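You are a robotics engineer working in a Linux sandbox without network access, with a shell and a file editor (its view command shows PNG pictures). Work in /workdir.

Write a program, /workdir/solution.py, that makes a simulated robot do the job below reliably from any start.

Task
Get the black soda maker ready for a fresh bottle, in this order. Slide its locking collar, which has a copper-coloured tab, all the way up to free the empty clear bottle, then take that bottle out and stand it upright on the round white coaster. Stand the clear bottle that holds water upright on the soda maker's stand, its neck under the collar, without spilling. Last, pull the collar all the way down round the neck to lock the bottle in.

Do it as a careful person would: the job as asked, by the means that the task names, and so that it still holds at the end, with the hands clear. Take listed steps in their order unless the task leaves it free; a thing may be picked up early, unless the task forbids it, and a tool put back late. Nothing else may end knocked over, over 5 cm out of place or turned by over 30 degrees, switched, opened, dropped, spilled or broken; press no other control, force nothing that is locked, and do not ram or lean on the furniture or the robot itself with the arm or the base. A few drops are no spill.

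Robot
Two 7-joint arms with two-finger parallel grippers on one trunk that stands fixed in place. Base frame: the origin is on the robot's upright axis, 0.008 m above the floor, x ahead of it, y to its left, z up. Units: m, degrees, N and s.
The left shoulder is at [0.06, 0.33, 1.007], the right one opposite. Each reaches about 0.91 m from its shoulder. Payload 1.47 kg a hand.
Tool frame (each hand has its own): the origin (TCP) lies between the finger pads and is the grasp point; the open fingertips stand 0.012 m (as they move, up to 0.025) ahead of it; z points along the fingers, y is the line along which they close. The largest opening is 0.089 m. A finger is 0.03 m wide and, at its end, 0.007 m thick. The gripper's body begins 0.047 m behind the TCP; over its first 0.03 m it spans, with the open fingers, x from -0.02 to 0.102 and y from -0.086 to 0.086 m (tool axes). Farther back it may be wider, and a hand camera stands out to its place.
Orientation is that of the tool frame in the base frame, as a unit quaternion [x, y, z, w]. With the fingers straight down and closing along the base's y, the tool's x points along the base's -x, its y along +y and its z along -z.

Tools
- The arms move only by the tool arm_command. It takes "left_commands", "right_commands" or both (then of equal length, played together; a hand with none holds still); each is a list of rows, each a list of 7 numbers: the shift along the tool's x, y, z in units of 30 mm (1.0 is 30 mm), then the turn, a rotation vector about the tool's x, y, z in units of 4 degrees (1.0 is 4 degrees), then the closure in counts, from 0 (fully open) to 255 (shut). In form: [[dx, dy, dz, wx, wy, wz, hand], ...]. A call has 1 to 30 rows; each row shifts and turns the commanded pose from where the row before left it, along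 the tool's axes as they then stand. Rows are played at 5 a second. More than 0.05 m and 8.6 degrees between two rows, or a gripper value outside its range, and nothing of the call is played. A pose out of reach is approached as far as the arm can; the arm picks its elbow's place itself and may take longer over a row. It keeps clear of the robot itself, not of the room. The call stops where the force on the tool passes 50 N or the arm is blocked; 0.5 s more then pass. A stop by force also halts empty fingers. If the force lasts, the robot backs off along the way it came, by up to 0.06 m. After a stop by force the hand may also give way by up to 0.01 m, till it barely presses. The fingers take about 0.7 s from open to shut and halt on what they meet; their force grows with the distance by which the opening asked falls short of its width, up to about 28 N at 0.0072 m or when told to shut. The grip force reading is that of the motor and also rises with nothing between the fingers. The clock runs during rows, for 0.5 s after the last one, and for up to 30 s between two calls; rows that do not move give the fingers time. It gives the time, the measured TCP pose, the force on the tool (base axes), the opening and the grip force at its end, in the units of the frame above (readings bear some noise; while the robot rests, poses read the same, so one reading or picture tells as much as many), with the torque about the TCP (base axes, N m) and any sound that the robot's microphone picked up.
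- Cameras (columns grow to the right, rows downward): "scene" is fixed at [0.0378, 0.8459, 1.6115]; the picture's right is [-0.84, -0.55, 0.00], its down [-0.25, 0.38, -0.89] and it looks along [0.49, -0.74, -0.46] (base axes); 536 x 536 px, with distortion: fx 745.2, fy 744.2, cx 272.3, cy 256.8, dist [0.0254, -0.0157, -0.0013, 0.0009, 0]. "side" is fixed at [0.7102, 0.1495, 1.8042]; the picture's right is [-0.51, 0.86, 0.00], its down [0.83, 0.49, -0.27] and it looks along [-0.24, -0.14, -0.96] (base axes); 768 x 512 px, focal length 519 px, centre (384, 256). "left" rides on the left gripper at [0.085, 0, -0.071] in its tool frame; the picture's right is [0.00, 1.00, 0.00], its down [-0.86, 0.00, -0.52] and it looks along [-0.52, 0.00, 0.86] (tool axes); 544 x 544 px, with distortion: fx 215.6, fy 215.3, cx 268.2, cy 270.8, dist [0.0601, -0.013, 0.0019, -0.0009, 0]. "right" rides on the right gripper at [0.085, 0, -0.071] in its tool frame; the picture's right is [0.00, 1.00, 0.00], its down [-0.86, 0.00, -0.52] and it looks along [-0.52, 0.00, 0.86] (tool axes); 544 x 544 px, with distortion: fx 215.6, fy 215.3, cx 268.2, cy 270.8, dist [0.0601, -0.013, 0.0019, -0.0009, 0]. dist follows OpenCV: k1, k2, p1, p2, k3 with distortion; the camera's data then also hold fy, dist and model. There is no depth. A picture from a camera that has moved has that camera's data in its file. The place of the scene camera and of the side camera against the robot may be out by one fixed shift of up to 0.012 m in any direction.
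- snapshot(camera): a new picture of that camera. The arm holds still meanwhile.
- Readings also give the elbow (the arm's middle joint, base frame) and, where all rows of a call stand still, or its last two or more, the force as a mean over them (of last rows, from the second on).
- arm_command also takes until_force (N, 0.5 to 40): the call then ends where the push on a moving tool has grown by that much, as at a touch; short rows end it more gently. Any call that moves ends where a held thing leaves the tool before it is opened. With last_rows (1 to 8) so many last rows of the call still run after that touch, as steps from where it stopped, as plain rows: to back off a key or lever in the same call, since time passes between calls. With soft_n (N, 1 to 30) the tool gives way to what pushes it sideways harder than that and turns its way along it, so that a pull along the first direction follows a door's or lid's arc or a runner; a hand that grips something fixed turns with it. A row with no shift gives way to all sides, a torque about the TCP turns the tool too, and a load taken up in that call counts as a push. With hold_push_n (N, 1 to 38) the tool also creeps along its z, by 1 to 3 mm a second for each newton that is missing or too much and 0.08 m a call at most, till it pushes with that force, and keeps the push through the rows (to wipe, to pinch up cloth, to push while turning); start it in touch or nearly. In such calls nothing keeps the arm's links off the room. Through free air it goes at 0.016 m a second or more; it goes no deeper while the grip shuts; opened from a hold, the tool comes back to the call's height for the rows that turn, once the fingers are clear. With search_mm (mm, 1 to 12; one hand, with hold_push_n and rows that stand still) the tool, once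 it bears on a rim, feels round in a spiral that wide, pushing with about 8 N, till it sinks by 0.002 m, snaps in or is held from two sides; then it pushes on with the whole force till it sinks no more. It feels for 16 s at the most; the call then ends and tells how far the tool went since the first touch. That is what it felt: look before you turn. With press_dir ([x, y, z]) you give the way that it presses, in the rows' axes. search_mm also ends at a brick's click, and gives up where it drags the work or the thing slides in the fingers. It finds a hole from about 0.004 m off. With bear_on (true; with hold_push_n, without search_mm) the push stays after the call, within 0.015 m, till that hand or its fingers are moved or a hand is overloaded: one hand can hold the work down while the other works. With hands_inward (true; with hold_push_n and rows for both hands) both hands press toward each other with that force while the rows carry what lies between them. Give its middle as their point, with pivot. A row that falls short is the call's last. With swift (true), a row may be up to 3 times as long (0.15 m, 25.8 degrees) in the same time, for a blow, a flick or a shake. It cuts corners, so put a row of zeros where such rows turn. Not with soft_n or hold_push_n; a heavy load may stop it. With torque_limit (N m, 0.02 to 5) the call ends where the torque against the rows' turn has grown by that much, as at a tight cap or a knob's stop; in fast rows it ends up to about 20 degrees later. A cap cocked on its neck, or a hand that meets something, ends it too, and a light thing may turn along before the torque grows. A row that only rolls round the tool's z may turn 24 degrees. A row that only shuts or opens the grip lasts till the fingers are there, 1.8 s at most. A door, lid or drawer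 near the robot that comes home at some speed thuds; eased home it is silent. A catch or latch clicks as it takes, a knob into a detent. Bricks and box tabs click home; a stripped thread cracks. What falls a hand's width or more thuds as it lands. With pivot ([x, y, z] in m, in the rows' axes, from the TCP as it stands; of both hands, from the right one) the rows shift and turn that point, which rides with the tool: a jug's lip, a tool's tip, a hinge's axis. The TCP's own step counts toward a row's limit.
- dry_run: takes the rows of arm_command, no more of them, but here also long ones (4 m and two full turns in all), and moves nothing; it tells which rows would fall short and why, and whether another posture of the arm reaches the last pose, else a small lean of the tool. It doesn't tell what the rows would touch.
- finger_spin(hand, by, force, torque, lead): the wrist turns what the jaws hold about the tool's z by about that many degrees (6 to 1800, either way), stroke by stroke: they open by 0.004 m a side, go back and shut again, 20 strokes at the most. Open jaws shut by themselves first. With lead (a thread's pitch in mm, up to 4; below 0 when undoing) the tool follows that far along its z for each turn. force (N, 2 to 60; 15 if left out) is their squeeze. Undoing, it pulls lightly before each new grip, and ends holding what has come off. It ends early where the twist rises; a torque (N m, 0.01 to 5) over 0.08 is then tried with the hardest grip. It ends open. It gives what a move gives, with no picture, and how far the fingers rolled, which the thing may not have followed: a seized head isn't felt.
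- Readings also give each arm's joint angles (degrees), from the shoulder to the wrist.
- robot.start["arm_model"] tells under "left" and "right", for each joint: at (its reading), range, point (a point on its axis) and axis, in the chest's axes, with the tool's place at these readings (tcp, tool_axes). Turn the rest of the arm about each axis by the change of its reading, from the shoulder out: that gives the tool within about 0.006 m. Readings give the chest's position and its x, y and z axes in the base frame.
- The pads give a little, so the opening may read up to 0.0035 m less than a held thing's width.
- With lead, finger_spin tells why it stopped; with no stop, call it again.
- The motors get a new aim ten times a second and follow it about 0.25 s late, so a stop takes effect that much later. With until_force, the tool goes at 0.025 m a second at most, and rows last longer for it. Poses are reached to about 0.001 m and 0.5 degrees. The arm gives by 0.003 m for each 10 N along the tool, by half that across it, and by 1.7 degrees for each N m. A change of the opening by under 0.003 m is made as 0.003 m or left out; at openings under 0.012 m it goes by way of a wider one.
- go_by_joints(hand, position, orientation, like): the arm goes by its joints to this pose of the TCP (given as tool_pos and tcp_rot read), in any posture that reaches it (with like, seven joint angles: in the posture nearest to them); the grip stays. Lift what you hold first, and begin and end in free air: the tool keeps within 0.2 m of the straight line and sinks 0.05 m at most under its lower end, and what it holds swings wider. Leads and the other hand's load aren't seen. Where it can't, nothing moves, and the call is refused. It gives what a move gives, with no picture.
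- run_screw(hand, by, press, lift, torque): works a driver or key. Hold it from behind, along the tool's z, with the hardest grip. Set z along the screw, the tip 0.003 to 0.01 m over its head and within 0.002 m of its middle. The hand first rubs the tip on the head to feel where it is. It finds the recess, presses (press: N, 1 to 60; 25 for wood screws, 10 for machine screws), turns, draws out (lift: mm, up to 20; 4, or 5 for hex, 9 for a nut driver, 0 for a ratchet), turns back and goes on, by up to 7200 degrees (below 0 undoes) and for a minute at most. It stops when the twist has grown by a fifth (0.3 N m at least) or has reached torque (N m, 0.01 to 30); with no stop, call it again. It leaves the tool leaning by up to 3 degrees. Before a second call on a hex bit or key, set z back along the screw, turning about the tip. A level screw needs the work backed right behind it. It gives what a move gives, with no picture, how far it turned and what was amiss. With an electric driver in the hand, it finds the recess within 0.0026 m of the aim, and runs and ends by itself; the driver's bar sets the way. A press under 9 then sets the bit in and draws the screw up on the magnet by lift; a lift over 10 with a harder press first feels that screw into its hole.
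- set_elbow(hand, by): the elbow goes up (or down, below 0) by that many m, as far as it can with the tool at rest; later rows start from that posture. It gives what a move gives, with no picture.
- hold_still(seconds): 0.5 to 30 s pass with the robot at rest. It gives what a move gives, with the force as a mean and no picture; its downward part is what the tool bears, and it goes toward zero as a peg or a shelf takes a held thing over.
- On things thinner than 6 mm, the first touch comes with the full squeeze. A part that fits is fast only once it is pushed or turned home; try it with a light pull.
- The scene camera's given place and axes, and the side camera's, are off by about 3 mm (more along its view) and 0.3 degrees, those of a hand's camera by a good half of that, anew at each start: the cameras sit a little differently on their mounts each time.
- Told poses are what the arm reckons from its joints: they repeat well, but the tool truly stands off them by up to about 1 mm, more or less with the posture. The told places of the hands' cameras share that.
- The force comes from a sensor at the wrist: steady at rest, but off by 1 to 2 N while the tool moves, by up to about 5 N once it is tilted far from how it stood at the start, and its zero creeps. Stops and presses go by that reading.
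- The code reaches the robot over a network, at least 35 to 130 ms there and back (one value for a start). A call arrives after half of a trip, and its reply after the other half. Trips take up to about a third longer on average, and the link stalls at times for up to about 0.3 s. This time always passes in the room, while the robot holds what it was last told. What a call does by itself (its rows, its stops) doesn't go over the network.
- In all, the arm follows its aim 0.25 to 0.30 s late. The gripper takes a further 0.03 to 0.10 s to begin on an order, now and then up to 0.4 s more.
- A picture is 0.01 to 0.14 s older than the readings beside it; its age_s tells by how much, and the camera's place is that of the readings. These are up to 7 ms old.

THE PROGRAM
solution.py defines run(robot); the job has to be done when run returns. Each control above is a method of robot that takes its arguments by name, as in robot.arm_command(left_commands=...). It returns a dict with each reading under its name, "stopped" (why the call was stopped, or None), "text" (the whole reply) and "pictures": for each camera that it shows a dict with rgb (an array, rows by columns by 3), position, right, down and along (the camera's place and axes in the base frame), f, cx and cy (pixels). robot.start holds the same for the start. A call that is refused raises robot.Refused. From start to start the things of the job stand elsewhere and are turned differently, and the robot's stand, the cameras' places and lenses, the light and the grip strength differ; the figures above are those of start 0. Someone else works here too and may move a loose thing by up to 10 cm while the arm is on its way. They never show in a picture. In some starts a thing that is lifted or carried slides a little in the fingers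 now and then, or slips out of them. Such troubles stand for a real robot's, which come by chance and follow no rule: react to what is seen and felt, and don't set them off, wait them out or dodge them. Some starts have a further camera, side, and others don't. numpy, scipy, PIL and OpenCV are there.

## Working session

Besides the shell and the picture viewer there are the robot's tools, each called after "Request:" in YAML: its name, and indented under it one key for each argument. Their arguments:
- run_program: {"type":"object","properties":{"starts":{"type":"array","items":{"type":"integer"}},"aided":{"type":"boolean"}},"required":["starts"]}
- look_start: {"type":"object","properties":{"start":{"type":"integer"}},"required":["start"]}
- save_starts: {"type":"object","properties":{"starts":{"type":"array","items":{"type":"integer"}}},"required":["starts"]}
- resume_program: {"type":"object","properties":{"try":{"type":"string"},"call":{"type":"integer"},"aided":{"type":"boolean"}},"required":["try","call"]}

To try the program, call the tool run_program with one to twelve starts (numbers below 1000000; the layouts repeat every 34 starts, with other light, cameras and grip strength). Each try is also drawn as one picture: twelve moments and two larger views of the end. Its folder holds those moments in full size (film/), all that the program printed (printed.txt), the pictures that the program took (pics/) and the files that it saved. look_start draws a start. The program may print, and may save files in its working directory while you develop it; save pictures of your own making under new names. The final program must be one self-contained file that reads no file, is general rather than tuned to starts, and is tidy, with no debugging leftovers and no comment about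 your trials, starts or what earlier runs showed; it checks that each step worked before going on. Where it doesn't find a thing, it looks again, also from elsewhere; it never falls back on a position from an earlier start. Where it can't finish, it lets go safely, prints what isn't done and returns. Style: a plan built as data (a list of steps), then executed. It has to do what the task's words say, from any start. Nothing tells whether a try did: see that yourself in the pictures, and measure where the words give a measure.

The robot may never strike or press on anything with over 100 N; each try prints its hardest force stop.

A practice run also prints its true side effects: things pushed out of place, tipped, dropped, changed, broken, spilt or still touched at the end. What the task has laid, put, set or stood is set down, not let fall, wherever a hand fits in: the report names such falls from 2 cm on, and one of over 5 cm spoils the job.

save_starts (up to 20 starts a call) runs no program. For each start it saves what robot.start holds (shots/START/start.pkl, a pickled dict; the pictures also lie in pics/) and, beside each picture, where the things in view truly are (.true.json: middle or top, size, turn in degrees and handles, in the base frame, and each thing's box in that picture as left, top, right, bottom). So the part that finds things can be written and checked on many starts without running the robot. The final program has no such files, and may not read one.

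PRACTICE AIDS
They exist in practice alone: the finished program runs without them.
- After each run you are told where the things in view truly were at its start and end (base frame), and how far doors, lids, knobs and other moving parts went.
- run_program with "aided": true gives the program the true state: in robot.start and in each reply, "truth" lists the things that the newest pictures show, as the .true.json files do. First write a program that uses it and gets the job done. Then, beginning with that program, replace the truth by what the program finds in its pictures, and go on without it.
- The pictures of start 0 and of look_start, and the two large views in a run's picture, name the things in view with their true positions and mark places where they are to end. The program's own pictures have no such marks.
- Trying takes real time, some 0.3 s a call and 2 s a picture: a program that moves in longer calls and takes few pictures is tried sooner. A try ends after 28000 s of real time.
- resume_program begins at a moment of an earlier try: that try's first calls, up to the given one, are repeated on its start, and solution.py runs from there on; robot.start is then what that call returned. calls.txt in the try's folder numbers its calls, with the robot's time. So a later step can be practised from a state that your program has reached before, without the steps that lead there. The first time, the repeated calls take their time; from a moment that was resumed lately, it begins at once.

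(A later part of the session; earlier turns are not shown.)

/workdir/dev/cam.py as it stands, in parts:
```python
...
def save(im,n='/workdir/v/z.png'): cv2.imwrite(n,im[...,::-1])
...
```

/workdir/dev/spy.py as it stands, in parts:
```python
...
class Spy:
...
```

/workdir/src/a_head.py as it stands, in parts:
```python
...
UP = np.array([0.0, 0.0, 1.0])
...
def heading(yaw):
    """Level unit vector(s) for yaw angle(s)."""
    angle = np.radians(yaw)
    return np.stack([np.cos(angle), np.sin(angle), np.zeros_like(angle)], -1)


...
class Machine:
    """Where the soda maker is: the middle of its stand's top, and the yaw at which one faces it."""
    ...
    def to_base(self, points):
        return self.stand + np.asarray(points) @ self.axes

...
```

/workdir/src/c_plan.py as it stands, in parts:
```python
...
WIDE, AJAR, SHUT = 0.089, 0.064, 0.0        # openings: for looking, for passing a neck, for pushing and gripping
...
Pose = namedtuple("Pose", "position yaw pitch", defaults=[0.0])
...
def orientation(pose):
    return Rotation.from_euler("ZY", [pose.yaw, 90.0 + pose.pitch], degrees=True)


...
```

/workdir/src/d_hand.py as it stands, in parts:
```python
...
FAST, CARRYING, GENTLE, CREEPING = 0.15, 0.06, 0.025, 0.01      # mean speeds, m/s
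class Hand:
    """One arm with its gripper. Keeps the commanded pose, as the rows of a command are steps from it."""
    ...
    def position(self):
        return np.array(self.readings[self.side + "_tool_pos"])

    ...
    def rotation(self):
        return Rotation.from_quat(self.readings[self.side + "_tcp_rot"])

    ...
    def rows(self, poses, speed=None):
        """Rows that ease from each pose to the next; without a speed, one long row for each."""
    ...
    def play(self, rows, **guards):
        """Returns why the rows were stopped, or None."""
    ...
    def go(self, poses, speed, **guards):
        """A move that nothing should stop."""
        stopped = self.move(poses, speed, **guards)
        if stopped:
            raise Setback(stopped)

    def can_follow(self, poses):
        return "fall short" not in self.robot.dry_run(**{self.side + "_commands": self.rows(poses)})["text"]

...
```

```bash
cd /workdir && d=$(ls -d runs/* | tail -1); echo $d; grep -v "^ *$" $d/printed.txt | sed 's/ q \[[^]]*\]//' | cut -c1-260
```

```text
runs/006_start19
   arm_ r 53.4 [0.6543, -0.0808, 1.0048] [-4.9  0.1 -0.2] F [0.1, 0.8, -0.5] M [-0.01, -0.06, -0.14] w 0.0 19.3  
6 [('collar', [0.719, -0.085, 1.031], 0.0358), ('bottle', [0.725, -0.086, 0.905], 0), ('bottle', [0.666, 0.119, 0.885], 0), (' stand', [0.725, -0.086, 0.782], None), (' maker', [0.778, -0.091, 0.974], 0), ('button', [0.767, -0.09, 1.188], -0.0)]
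   arm_ r 54.5 [0.6541, -0.0803, 1.007] [-4.8  0.2 -0.3] F [0.0, 1.1, -0.4] M [0.0, 0.0, -0.15] w 0.0 22.0  
9 [('collar', [0.719, -0.085, 1.031], 0.0358), ('bottle', [0.725, -0.086, 0.905], 0), ('bottle', [0.666, 0.119, 0.885], 0), (' stand', [0.725, -0.086, 0.782], None), (' maker', [0.778, -0.091, 0.974], 0), ('button', [0.767, -0.09, 1.188], -0.0)]
   arm_ r 55.4 [0.654, -0.0802, 1.0071] [-5.1  0.4  0.1] F [1.3, 1.3, -1.8] M [-0.02, 0.05, -0.14] w 0.0 22.0  
10 [('collar', [0.719, -0.085, 1.031], 0.0358), ('bottle', [0.725, -0.086, 0.905], 0), ('bottle', [0.666, 0.119, 0.885], 0), (' stand', [0.725, -0.086, 0.782], None), (' maker', [0.778, -0.091, 0.974], 0), ('button', [0.767, -0.09, 1.188], -0.0)]
   arm_ r 56.2 [0.654, -0.0802, 1.0072] [-5.3  0.5  0.1] F [0.7, 1.4, -5.2] M [-0.02, 0.13, -0.12] w 0.0 22.0  
11 [('collar', [0.719, -0.085, 1.032], 0.0358), ('bottle', [0.725, -0.086, 0.905], 0), ('bottle', [0.666, 0.119, 0.885], 0), (' stand', [0.725, -0.086, 0.782], None), (' maker', [0.778, -0.091, 0.974], 0), ('button', [0.767, -0.09, 1.188], -0.0)]
   arm_ r 57.0 [0.6544, -0.0803, 1.0076] [-5.3  0.7  0. ] F [2.1, 1.7, -8.1] M [-0.02, 0.21, -0.09] w 0.0 22.0  
12 [('collar', [0.719, -0.085, 1.032], 0.0357), ('bottle', [0.726, -0.086, 0.905], 0), ('bottle', [0.666, 0.119, 0.885], 0), (' stand', [0.725, -0.086, 0.783], None), (' maker', [0.778, -0.091, 0.974], 0), ('button', [0.768, -0.09, 1.188], -0.0)]
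   arm_ r 58.1 [0.6546, -0.0812, 1.0085] [-5.3  0.8  0. ] F [3.7, 1.0, -9.9] M [-0.01, 0.28, -0.09] w 0.0 22.5  
14 [('collar', [0.72, -0.086, 1.032], 0.0356), ('bottle', [0.726, -0.087, 0.906], 0), ('bottle', [0.666, 0.119, 0.885], 0), (' stand', [0.725, -0.086, 0.783], None), (' maker', [0.778, -0.091, 0.974], 0), ('button', [0.769, -0.09, 1.188], -0.0)]
   arm_ r 59.1 [0.6553, -0.0814, 1.0092] [-5.4  0.9  0. ] F [4.0, 0.9, -14.1] M [-0.01, 0.31, -0.07] w 0.0 21.8  
16 [('collar', [0.721, -0.086, 1.033], 0.0355), ('bottle', [0.726, -0.087, 0.906], 0), ('bottle', [0.666, 0.119, 0.885], 0), (' stand', [0.725, -0.087, 0.784], None), (' maker', [0.779, -0.091, 0.975], 0), ('button', [0.77, -0.09, 1.189], -0.0)]
   arm_ r 60.2 [0.6559, -0.0818, 1.01] [-5.4  1.2 -0.1] F [5.6, 0.8, -16.0] M [0.01, 0.38, -0.11] w 0.0 22.2  
18 [('collar', [0.721, -0.087, 1.034], 0.0353), ('bottle', [0.726, -0.087, 0.907], 1), ('bottle', [0.666, 0.119, 0.885], 0), (' stand', [0.725, -0.087, 0.784], None), (' maker', [0.779, -0.091, 0.975], 1), ('button', [0.771, -0.091, 1.189], -0.0)]
   arm_ r 61.2 [0.6554, -0.0825, 1.0115] [-5.4  1.2 -0.1] F [5.6, 0.7, -16.6] M [0.02, 0.39, -0.12] w 0.0 21.7  
21 [('collar', [0.721, -0.087, 1.035], 0.0352), ('bottle', [0.725, -0.087, 0.908], 1), ('bottle', [0.666, 0.119, 0.885], 0), (' stand', [0.723, -0.087, 0.785], None), (' maker', [0.779, -0.092, 0.976], 1), ('button', [0.772, -0.091, 1.19], -0.0)]
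   arm_ r 62.2 [0.6559, -0.0827, 1.0146] [-5.5  1.4 -0.2] F [5.7, 0.5, -16.7] M [0.04, 0.44, -0.11] w 0.0 21.4  
24 [('collar', [0.722, -0.087, 1.037], 0.0352), ('bottle', [0.724, -0.087, 0.91], 2), ('bottle', [0.666, 0.119, 0.885], 0), (' stand', [0.72, -0.087, 0.787], None), (' maker', [0.779, -0.092, 0.977], 2), ('button', [0.775, -0.091, 1.191], -0.0)]
   arm_ r 64.9 [0.6542, -0.0794, 1.0073] [-5.  -0.1  0. ] F [-0.7, 1.4, -1.3] M [-0.02, 0.04, -0.1] w 0.0 19.2  
6 [('collar', [0.713, -0.085, 1.032], 0.0353), ('bottle', [0.719, -0.085, 0.905], 0), ('bottle', [0.666, 0.119, 0.885], 0), (' stand', [0.719, -0.085, 0.782], None), (' maker', [0.771, -0.09, 0.974], 0), ('button', [0.761, -0.089, 1.188], -0.0)]
```

```bash
cd /workdir && cat > dev/e3.py <<'E'
def run(robot):
    robot=Spy(robot);rd=dict(robot.start);h=Hand(robot,rd,'right');h.opening=SHUT;g=Hand(robot,rd,'left');g.opening=SHUT
    M=Machine([0.725,-0.086,0.782],-5)
    def tr():
        r=robot.r.snapshot(camera='scene')
        print([(t['name'][-6:],t.get('centre',t.get('top')),t.get('now',t.get('tilt'))) for t in r['truth'] if 'maker ' in t['name']])
    def top(z,yaw=-12.,pitch=25.):
        R=orientation(Pose(0,yaw,pitch));return Pose(M.to_base([0.0,0,z])-R.apply([0.015,0,0.025]),yaw,pitch)
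    g.can_follow([top(0.45),top(0.39)])
    a=top(0.45);g.go([a._replace(position=a.position-0.1*heading(-12.)),a,top(0.42)],FAST);robot.snapshot(camera='left')
    g.play(g.rows([top(0.385)],CREEPING),until_force=3);print('touch',g.position[2]-top(0).position[2]);tr()
    g.play([[0]*6+[255]]*10,hold_push_n=25,bear_on=True,press_dir=g.rotation.inv().apply(-UP).tolist());print(rd['text'][-400:]);tr()
    p=h.position
    for dz in (12,18,24,30,36,42,48,54,60,66):
        h.play(h.rows([Pose(p+dz*0.001*UP,-5.0)],CREEPING));h.aim=(p+dz*0.001*UP,orientation(Pose(0,-5.)))
        print('   left',rd['left_force'],rd['left_tool_pos']);tr()
        if rd['right_force'][2]<-34:break
    h.aim=h.position,h.rotation
    print(' '*2500)
E
cat src/a_head.py src/c_plan.py src/d_hand.py dev/spy.py dev/e3.py > solution.py
```

```text
(no output)
```

Request:
resume_program:
  try: "runs/005_start19"
  call: 53
  aided: true

```text
start 19: the program ran to its end; ended at 78 s after 27 calls; force stops 0; side effects: soda maker is still touched; soda maker collar is still touched; picture: runs/007_start19/film.png
truly, at the start (base frame, m): soda maker sealing collar middle [0.719, -0.085, 1.031], slid to 0.0358 (shut 0.0, open 0.036); soda bottle middle [0.725, -0.086, 0.905], turned -5.0 degrees; blank coaster middle [0.557, -0.234, 0.765], turned -26.0 degrees; soda bottle middle [0.585, -0.081, 0.885], turned -96.0 degrees; soda maker stand top [0.725, -0.086, 0.782], turned -95.0 degrees
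truly, at the end (base frame, m): soda maker sealing collar middle [0.719, -0.085, 1.067], slid to -0.0 (shut 0.0, open 0.036); soda bottle middle [0.725, -0.086, 0.905], turned -5.0 degrees; blank coaster middle [0.557, -0.234, 0.765], turned -26.0 degrees; soda bottle middle [0.666, 0.119, 0.885], turned -76.0 degrees; soda maker stand top [0.725, -0.086, 0.782], turned -95.0 degrees; soda maker gas button middle [0.767, -0.09, 1.188], slid to -0.0 (shut 0.0, open 0.005); soda maker middle [0.778, -0.091, 0.974], turned -95.0 degrees; lens solution bottle cap middle [0.777, -0.236, 0.915], turned -103.0 degrees; lens solution bottle middle [0.777, -0.236, 0.839], turned -103.0 degrees; blush compact lid middle [0.567, -0.003, 0.777], turned to -0.0 degrees (shut 0.0, open 120.0); blush compact middle [0.568, -0.003, 0.768], turned -93.0 degrees; hair wax jar lid middle [0.701, -0.266, 0.797], turned -92.0 degrees; earbud case middle [0.524, 0.018, 0.773], turned -88.0 degrees; hair wax jar middle [0.701, -0.266, 0.781], turned -92.0 degrees; picture frame middle [0.837, 0.162, 0.867], turned -82.0 degrees; micellar water bottle lid middle [0.771, 0.307, 0.949], turned to -0.0 degrees (shut 0.0, open 130.0)
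truly, parts that move: soda maker sealing collar slides from 0 (shut) to 36 (open) mm: 35.8 at the start, -0 to 35.8 on the way, -0 at the end; soda maker gas button slides from 0 (shut) to 5 (open) mm: -0 at the start, -0 to -0 on the way, -0 at the end; blush compact lid turns from 0 (shut) to 120 (open) degrees: -0 at the start, -0 to -0 on the way, -0 at the end; micellar water bottle lid turns from 0 (shut) to 130 (open) degrees: -0 at the start, -0 to -0 on the way, -0 at the end
```

```bash
cd /workdir && d=$(ls -d runs/* | tail -1); echo $d; grep -v "^ *$" $d/printed.txt | sed 's/ M \[[^]]*\]//' | cut -c1-330; ls $d/pics | tr '\n' ' '; python3 -c "
from PIL import Image;import glob
f=sorted(glob.glob('$d/pics/*scene.png'));l=sorted(glob.glob('$d/pics/*left.png'))
M=Image.new('RGB',(1632,544))
for i,x in enumerate([l[-1],f[2],f[-1]]):M.paste(Image.open(x).rotate(180*(i==0)),(544*i,0))
M.save('v/m.png')"
```

```text
runs/007_start19
   dry every row is in reach
   arm_ l 56.6 [0.7107, -0.0808, 1.2255] [-12.   25.2  -0.4] F [0.1, 1.1, 0.0] w 0.0 19.1 q [  33   25    3   71  -49   30 -125]  
   pic 0 left start [([0.725, -0.086], 0.782, 0), ([0.666, 0.119], 0.762, 0)] [[0.557, -0.234]] [0.0358]
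   arm_ l 60.2 [0.7093, -0.0807, 1.2041] [-12.   25.2  -0.4] F [-0.2, 1.3, 0.5] w 0.0 20.2 q [  34   25    2   74  -52   27 -121] stopped in row 15 (left hand): the force on the tool changed by as much as was asked; the commanded pose now lies on the row's lin 
touch 0.3979399266509327
[('collar', [0.719, -0.085, 1.031], 0.0358), ('button', [0.767, -0.09, 1.188], -0.0)]
   arm_ l 62.8 [0.7088, -0.0805, 1.203] [-12.4  22.3  -1.2] F [4.8, -1.3, 24.5] w 0.0 21.5 q [  35   24   -1   77  -58   24 -114]  
1]
right_mean force: [-0.1, 0.92, -0.15]
right_moment: [0.0, 0.01, -0.14]
right_grip_width: 0.0
right_finger_force: 19.1
right_joint angles: [27.1, 16.5, 7.5, 122.8, -133.5, 60.7, -30.2]
right_elbow: [0.175, -0.2632, 1.273]
left joints allow a turn about the tool's z of: [60.0, -360.0]
chest position: [-0.0004, -0.0001, 1.0071]
chest axes: [[1.0, 0.0, 0.0004], [0.0, 1.0, 0.0], [-0.0004, 0.0, 1.0]]
[('collar', [0.719, -0.085, 1.031], 0.0358), (' stand', [0.725, -0.086, 0.782], None), ('button', [0.767, -0.09, 1.188], -0.0)]
   arm_ r 64.9 [0.6523, -0.0808, 1.0071] [-4.9  0.6 -0.3] F [0.4, 0.2, -2.6] w 0.0 22.1 q [  27   15    8  123 -133   59  -32]  
   left [3.9, -0.6, 24.6] [0.7088, -0.0805, 1.203]
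[('collar', [0.719, -0.085, 1.031], 0.0358), (' stand', [0.725, -0.086, 0.782], None), ('button', [0.767, -0.09, 1.188], -0.0)]
   arm_ r 66.3 [0.6522, -0.081, 1.0083] [-4.9  1.2 -0.5] F [3.0, 0.6, -12.1] w 0.0 21.7 q [  27   15    8  123 -132   58  -32]  
   left [3.4, -0.5, 24.7] [0.7088, -0.0805, 1.203]
[('collar', [0.719, -0.085, 1.032], 0.0351), ('button', [0.767, -0.09, 1.188], -0.0)]
   arm_ r 67.8 [0.6524, -0.0807, 1.0214] [-5.   0.2 -0.2] F [-1.0, -1.4, -8.2] w 0.0 22.5 q [  27   14    8  122 -132   58  -33]  
   left [4.1, -0.9, 24.6] [0.7088, -0.0805, 1.203]
[('collar', [0.719, -0.085, 1.046], 0.0214), (' stand', [0.725, -0.086, 0.782], None), ('button', [0.767, -0.09, 1.188], -0.0)]
   arm_ r 69.2 [0.6524, -0.0811, 1.0268] [-4.9  0.4 -0.2] F [-0.1, -1.4, -8.9] w 0.0 21.5 q [  27   13    8  122 -132   57  -33]  
   left [3.6, -0.5, 24.8] [0.7088, -0.0804, 1.203]
[('collar', [0.719, -0.085, 1.051], 0.0158), ('button', [0.767, -0.09, 1.188], -0.0)]
   arm_ r 70.6 [0.6524, -0.0808, 1.0339] [-5.   0.4 -0.2] F [-0.2, -1.4, -9.1] w 0.0 22.5 q [  27   12    8  122 -131   57  -34]  
   left [3.8, -0.6, 24.5] [0.7088, -0.0804, 1.203]
[('collar', [0.719, -0.085, 1.058], 0.0091), (' stand', [0.725, -0.086, 0.782], None), ('button', [0.767, -0.09, 1.188], -0.0)]
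   arm_ r 72.1 [0.6524, -0.0808, 1.0407] [-4.9  0.4 -0.2] F [-0.5, -2.0, -9.0] w 0.0 21.6 q [  26   12    8  122 -131   56  -35]  
   left [3.7, -0.6, 24.6] [0.7088, -0.0804, 1.203]
[('collar', [0.719, -0.085, 1.065], 0.0022), (' stand', [0.725, -0.086, 0.782], None), ('button', [0.767, -0.09, 1.188], -0.0)]
   arm_ r 73.5 [0.6521, -0.0809, 1.0431] [-4.9  0.7 -0.1] F [1.6, -0.8, -13.4] w 0.0 21.9 q [  26   11    8  122 -130   55  -35]  
   left [3.6, -0.5, 24.6] [0.7088, -0.0804, 1.203]
[('collar', [0.719, -0.085, 1.067], -0.0), (' stand', [0.725, -0.086, 0.782], None), ('button', [0.767, -0.09, 1.188], -0.0)]
   arm_ r 75.0 [0.6519, -0.0809, 1.0433] [-4.9  1.2 -0.4] F [3.6, 0.1, -19.8] w 0.0 22.1 q [  26   11    8  122 -130   54  -36]  
   left [3.0, -0.1, 24.7] [0.7088, -0.0804, 1.203]
[('collar', [0.719, -0.085, 1.067], -0.0), (' stand', [0.725, -0.086, 0.782], None), ('button', [0.767, -0.09, 1.188], -0.0)]
   arm_ r 76.4 [0.6517, -0.081, 1.0436] [-4.9  1.8 -0.6] F [5.5, 0.7, -25.9] w 0.0 22.1 q [  26   11    8  122 -129   54  -37]  
   left [2.6, 0.1, 24.8] [0.7088, -0.0804, 1.203]
[('collar', [0.719, -0.085, 1.067], -0.0), (' stand', [0.725, -0.086, 0.782], None), ('button', [0.767, -0.09, 1.188], -0.0)]
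   arm_ r 77.9 [0.6518, -0.081, 1.0436] [-4.8  2.6 -0.8] F [10.0, 3.1, -30.1] w 0.0 22.1 q [  26   10    7  121 -129   53  -38]  
   left [2.1, 0.1, 25.1] [0.7088, -0.0804, 1.203]
[('collar', [0.719, -0.085, 1.067], -0.0), (' stand', [0.725, -0.086, 0.782], None), ('button', [0.767, -0.09, 1.188], -0.0)]
066_left.json 066_left.png 068_scene.json 068_scene.png 070_scene.json 070_scene.png 072_scene.json 072_scene.png 074_scene.json 074_scene.png 076_scene.json 076_scene.png 078_scene.json 078_scene.png 080_scene.json 080_scene.png 082_scene.json 082_scene.png 084_scene.json 084_scene.png 086_scene.json 086_scene.png 088_scene.json 088_scene.png 090_scene.json 090_scene.png 
```

View /workdir/v/m.png

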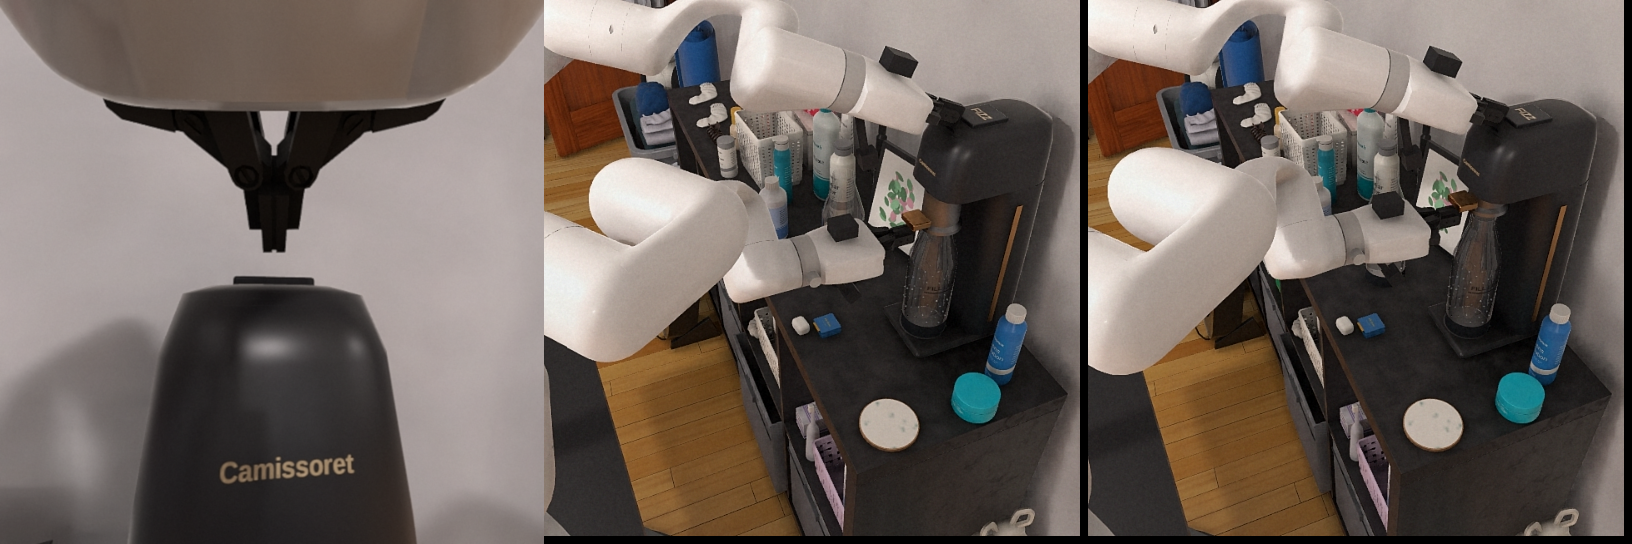

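```bash
cd /workdir && ls && ls src dev runs && cat src/a_head.py && cat src/c_plan.py
```

```text
dev
pics
runs
shots
solution.py
src
start0
summ.py
summ2.py
v
dev:
base.py
cam.py
collect.py
e1.py
e2.py
e3.py
kin.py
mos.py
plantest.py
spy.py

runs:
003_start0
004_start0
005_start1
005_start19
005_start24
005_start7
006_start19
007_start19

src:
a_head.py
c_plan.py
d_hand.py
"""Swap the bottle in a soda maker: collar up, empty bottle onto the coaster, water bottle in, collar down.

Things are found by fitting their outlines to the edges in the pictures. The hands work level, camera
underneath: shut fingers push the collar's tab, and the bottles are carried low, by their necks.
Units are m, degrees and N.
"""
from collections import namedtuple
from itertools import combinations, product

import cv2
import numpy as np
from scipy.spatial.transform import Rotation

UP = np.array([0.0, 0.0, 1.0])

# A bottle, measured from the middle of its foot.
BODY_RADIUS, NECK_RADIUS = 0.0405, 0.020
CUP_TOP, BODY_TOP, NECK_FOOT, BOTTLE_TOP = 0.022, 0.160, 0.225, 0.245

# The soda maker, measured from the middle of its stand: x into the machine, y to the left, z up.
STAND_HEIGHT = 0.020
TAB_FRONT, TAB_HALF_WIDTH, TAB_BOTTOM, TAB_TOP = -0.060, 0.018, 0.240, 0.252
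COLLAR_TRAVEL = 0.036
MACHINE_BOXES = [((-0.035, -0.063, 0.303), (0.160, 0.063, 0.415)),      # head
                 ((0.055, -0.063, -0.020), (0.160, 0.063, 0.303))]      # column

COASTER_RADIUS, COASTER_HEIGHT = 0.048, 0.006


class Setback(Exception):
    """A step did not go as meant; it may be tried again after a fresh look."""


def heading(yaw):
    """Level unit vector(s) for yaw angle(s)."""
    angle = np.radians(yaw)
    return np.stack([np.cos(angle), np.sin(angle), np.zeros_like(angle)], -1)


def wrapped(angle):
    return (angle + 180.0) % 360.0 - 180.0


def level_distance(a, b):
    return np.linalg.norm((np.asarray(a) - b)[..., :2], axis=-1)


class Machine:
    """Where the soda maker is: the middle of its stand's top, and the yaw at which one faces it."""

    def __init__(self, stand, yaw):
        self.stand, self.yaw = np.array(stand, float), float(yaw)
        self.axes = np.array([heading(self.yaw), heading(self.yaw + 90.0), UP])
        self.table = self.stand[2] - STAND_HEIGHT

    def to_base(self, points):
        return self.stand + np.asarray(points) @ self.axes

    def to_local(self, points):
        return (np.asarray(points) - self.stand) @ self.axes.T


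# ---------------------------------------------------------------- choosing a hand and its way

SHOULDERS = {"left": np.array([0.06, 0.33, 1.007]), "right": np.array([0.06, -0.33, 1.007])}
WRIST_BACK = 0.247          # from the TCP back to the wrist
FINGER_HALF_WIDTH = 0.015
GRIP_HEIGHT = NECK_FOOT + FINGER_HALF_WIDTH
GRIP_AHEAD = 0.007          # a neck sits this far ahead of the TCP, which keeps the camera off the bottle
PUSH_AHEAD = 0.018          # the part of the shut fingers that bears on the tab
WIDE, AJAR, SHUT = 0.089, 0.064, 0.0        # openings: for looking, for passing a neck, for pushing and gripping

# A hand's pose: the TCP, the fingers' yaw and their pitch below the level. The camera is underneath.
Pose = namedtuple("Pose", "position yaw pitch", defaults=[0.0])

# An arm and the side to which its wrist is bent (1: away from the other arm, -1: toward it). The wrist's
# joint limits lie between the two, so a job keeps to one stance.
Stance = namedtuple("Stance", "side bend")
STANCES = [Stance(side, bend) for bend in (1, -1) for side in SHOULDERS]


def orientation(pose):
    return Rotation.from_euler("ZY", [pose.yaw, 90.0 + pose.pitch], degrees=True)


def rest_pose(stance):
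    """Where a hand waits and overlooks the work."""
    mirror = np.sign(SHOULDERS[stance.side][1])
    x, y, yaw = (0.36, 0.22, 0.0) if stance.bend > 0 else (0.40, 0.30, -30.0)
    return Pose(np.array([x, mirror * y, 1.16]), mirror * yaw, 50.0)


def rest_joints(stance):
    """Roughly the joint angles of the rest pose with the elbow on top."""
    if stance.bend > 0:
        return [38.0, -58.0, 0.0, 143.0, -32.0, 65.0, -134.0]
    return [-14.0, -52.0, 0.0, 140.0, 33.0, 64.0, 129.0]


def pose_at(point, yaw, back, up=0.0, pitch=0.0):
    return Pose(point - back * heading(yaw) + up * UP, yaw, pitch)


def look_pose(neck, yaw):
    """From here the camera sees a whole bottle, and the hand is higher than the bottles."""
    return pose_at(neck, yaw, 0.16, 0.075, 40.0)


def neck_visit(neck, yaw):
    """The poses by which a hand comes to a bottle's neck: looking, near, around it."""
    return [look_pose(neck, yaw), pose_at(neck, yaw, 0.09, 0.005), pose_at(neck, yaw, GRIP_AHEAD)]


def tab_visit(machine, start, end, yaw):
    """The poses of a push at the tab: looking, near, at the push's start, at its end, drawn back."""
    return [look_pose(machine.stand + GRIP_HEIGHT * UP, yaw), pose_at(start, yaw, 0.065), pose_at(start, yaw, PUSH_AHEAD),
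            pose_at(end, yaw, PUSH_AHEAD), pose_at(end, yaw, 0.065)]


def between(a, b, count):
    """Poses from a to b."""
    return [Pose(*(p + (q - p) * t for p, q in zip(a, b))) for t in np.linspace(0.0, 1.0, count)]


def hand_balls(pose, opening):
    """Centres and radii of balls that cover the hand, for one pose or an array of them. The wrist comes last."""
    fingers = [(opening / 2 + 0.002, 0.0, 0.008), (opening / 2 + 0.01, -0.025, 0.012), (0.04 + opening / 3, -0.045, 0.012)]
    body = [(0.025, -0.08, 0.033), (0.015, -0.12, 0.04)]
    camera_and_plug = [(0.08, 0, -0.075, 0.026), (0.045, 0, -0.075, 0.025), (-0.035, 0, -0.105, 0.03)]
    balls = np.array([(0, side * y, z, radius) for side in (-1, 1) for y, z, radius in fingers + body]
                     + camera_and_plug + [(0, 0, z, 0.05) for z in (-0.17, -0.21, -WRIST_BACK)])
    pitch = np.radians(pose.pitch)
    along = heading(pose.yaw) * np.cos(pitch) - UP * np.sin(pitch)
    across = heading(pose.yaw + 90.0)
    axes = np.stack([np.cross(across, along), across, along], -2)
    return pose.position[..., None, :] + balls[:, :3] @ axes, balls[:, 3]


def shortfall(gap, wanted):
    """A cost that is 0 from the wanted gap on and 100 at touch."""
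    return 100.0 * np.clip(1.0 - gap / wanted, 0.0, None) ** 3


class Room:
    """What a working hand has to keep clear of, and the cost of poses among these things."""

    COST_LIMIT = 100.0

    def __init__(self, machine, bottles, stances):
        self.machine, self.bottles, self.stances = machine, bottles, stances
        self.yaws = machine.yaw + np.arange(-70.0, 71.0, 5.0)

    def machine_gap(self, points):
        local = self.machine.to_local(points)
        return np.min([np.linalg.norm(local - np.clip(local, low, high), axis=-1) for low, high in MACHINE_BOXES], 0)

    def pose_cost(self, stance, pose, opening):
        balls, radii = hand_balls(pose, opening)
        cost = shortfall((self.machine_gap(balls) - radii).min(-1), 0.012)
        for foot in self.bottles:
            height = balls[..., 2] - foot[2]
            beside = level_distance(balls, foot) - np.interp(height, [BODY_TOP, NECK_FOOT], [BODY_RADIUS, NECK_RADIUS])
            gap = np.hypot(np.maximum(beside, 0.0), np.maximum(height - BOTTLE_TOP, 0.0)) - radii
            cost = cost + shortfall(gap.min(-1), 0.035)
        resting = rest_pose(next(other for other in self.stances if other.side != stance.side))
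        spine = np.linspace(resting.position, hand_balls(resting, WIDE)[0][-1], 4)
        gap = np.min([np.linalg.norm(balls - point, axis=-1) - radii for point in spine], axis=(0, -1))
        cost = cost + shortfall(gap - 0.08, 0.07)
        arm = balls[..., -1, :] - SHOULDERS[stance.side]
        bend = wrapped(pose.yaw - np.degrees(np.arctan2(arm[..., 1], arm[..., 0])))
        bend = bend * stance.bend * np.sign(SHOULDERS[stance.side][1])
        cost = cost + shortfall(bend - 7.0, 24.0) + shortfall(120.0 - bend, 40.0)
        return (cost + shortfall(0.68 - np.linalg.norm(arm, axis=-1), 0.10)
                + shortfall(level_distance(arm, 0.0) - 0.12, 0.08))

    def way_cost(self, stance, poses, opening):
        """The cost of the worst place on straight moves through the poses."""
        return np.max([self.pose_cost(stance, pose, opening)
                       for a, b in zip(poses, poses[1:]) for pose in between(a, b, 6)], 0)

    def visit_cost(self, stance, poses, opening, slant):
        """The cost of going through the poses at each yaw. Square to the machine and the present stance are best."""
        change = 0.0 if stance in self.stances else 2.0
        return self.way_cost(stance, poses, opening) + ((self.yaws - self.machine.yaw) / slant) ** 2 + change

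    def tab_ways(self, start, end):
        """(stance, yaw) for pushing the tab from one point to another, best first."""
        ways = []
        for stance in STANCES:
            cost = self.visit_cost(stance, tab_visit(self.machine, start, end, self.yaws), SHUT, 15.0)
            ways.append((cost.min(), stance, self.yaws[cost.argmin()]))
        return [way[1:] for way in sorted(ways) if way[0] < self.COST_LIMIT]

    def routes(self, start, goal):
        """(cost, via point) for carrying a bottle by its neck from start to goal, best first."""
        side = np.cross(UP, goal - start) / max(level_distance(goal, start), 1e-6)
        routes = []
        for part, offset in product((0.3, 0.5, 0.7), np.arange(-0.09, 0.1, 0.03)):
            via = start + part * (goal - start) + offset * side
            points = np.vstack([np.linspace(start, via, 12), np.linspace(via, goal, 12)])
            cost = (offset / 0.03) ** 2 + abs(part - 0.5)
            gaps = [(self.machine_gap(points - 0.15 * UP) - BODY_RADIUS, 0.012)]
            gaps += [(level_distance(points, foot) - 2 * BODY_RADIUS, 0.03) for foot in self.bottles]
            for gap, wanted in gaps:
                cost += shortfall(gap.min(), np.clip(min(gap[0], gap[-1]), 0.002, wanted))
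            if part == 0.5 or abs(offset) > 0.01:
                routes.append((cost, via))
        return sorted(routes, key=lambda route: route[0])[:4]

    def carry_ways(self, start, goal, held=None):
        """(stance, yaw at the start, via pose, yaw at the goal) between two places of a neck, best first.

        held is the (stance, yaw) of a hand that has the bottle already.
        """
        ways = []
        for stance in [held[0]] if held else STANCES:
            firsts = np.array([held[1]]) if held else self.yaws
            first, last = np.meshgrid(firsts, self.yaws, indexing="ij")
            ends = self.visit_cost(stance, neck_visit(goal, self.yaws), AJAR, 25.0)[None, :]
            if not held:
                ends = ends + self.visit_cost(stance, neck_visit(start, self.yaws), AJAR, 15.0)[:, None]
            options = []
            for route_cost, via in self.routes(start, goal):
                legs = level_distance(via, start) + 1e-6, level_distance(via, goal) + 1e-6
                middle = first + (last - first) * legs[0] / sum(legs)
                poses = [pose_at(point, yaw, GRIP_AHEAD) for point, yaw in ((start, first), (via, middle), (goal, last))]
                cost = ends + route_cost + self.way_cost(stance, poses, 2 * NECK_RADIUS) + ((last - first) / 45.0) ** 2
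                best = np.unravel_index(cost.argmin(), cost.shape)
                options.append((cost[best], stance, first[best], Pose(via, middle[best]), last[best]))
            ways.append(min(options, key=lambda way: way[0]))
        return [way[1:] for way in sorted(ways, key=lambda way: way[0]) if way[0] < self.COST_LIMIT]
```

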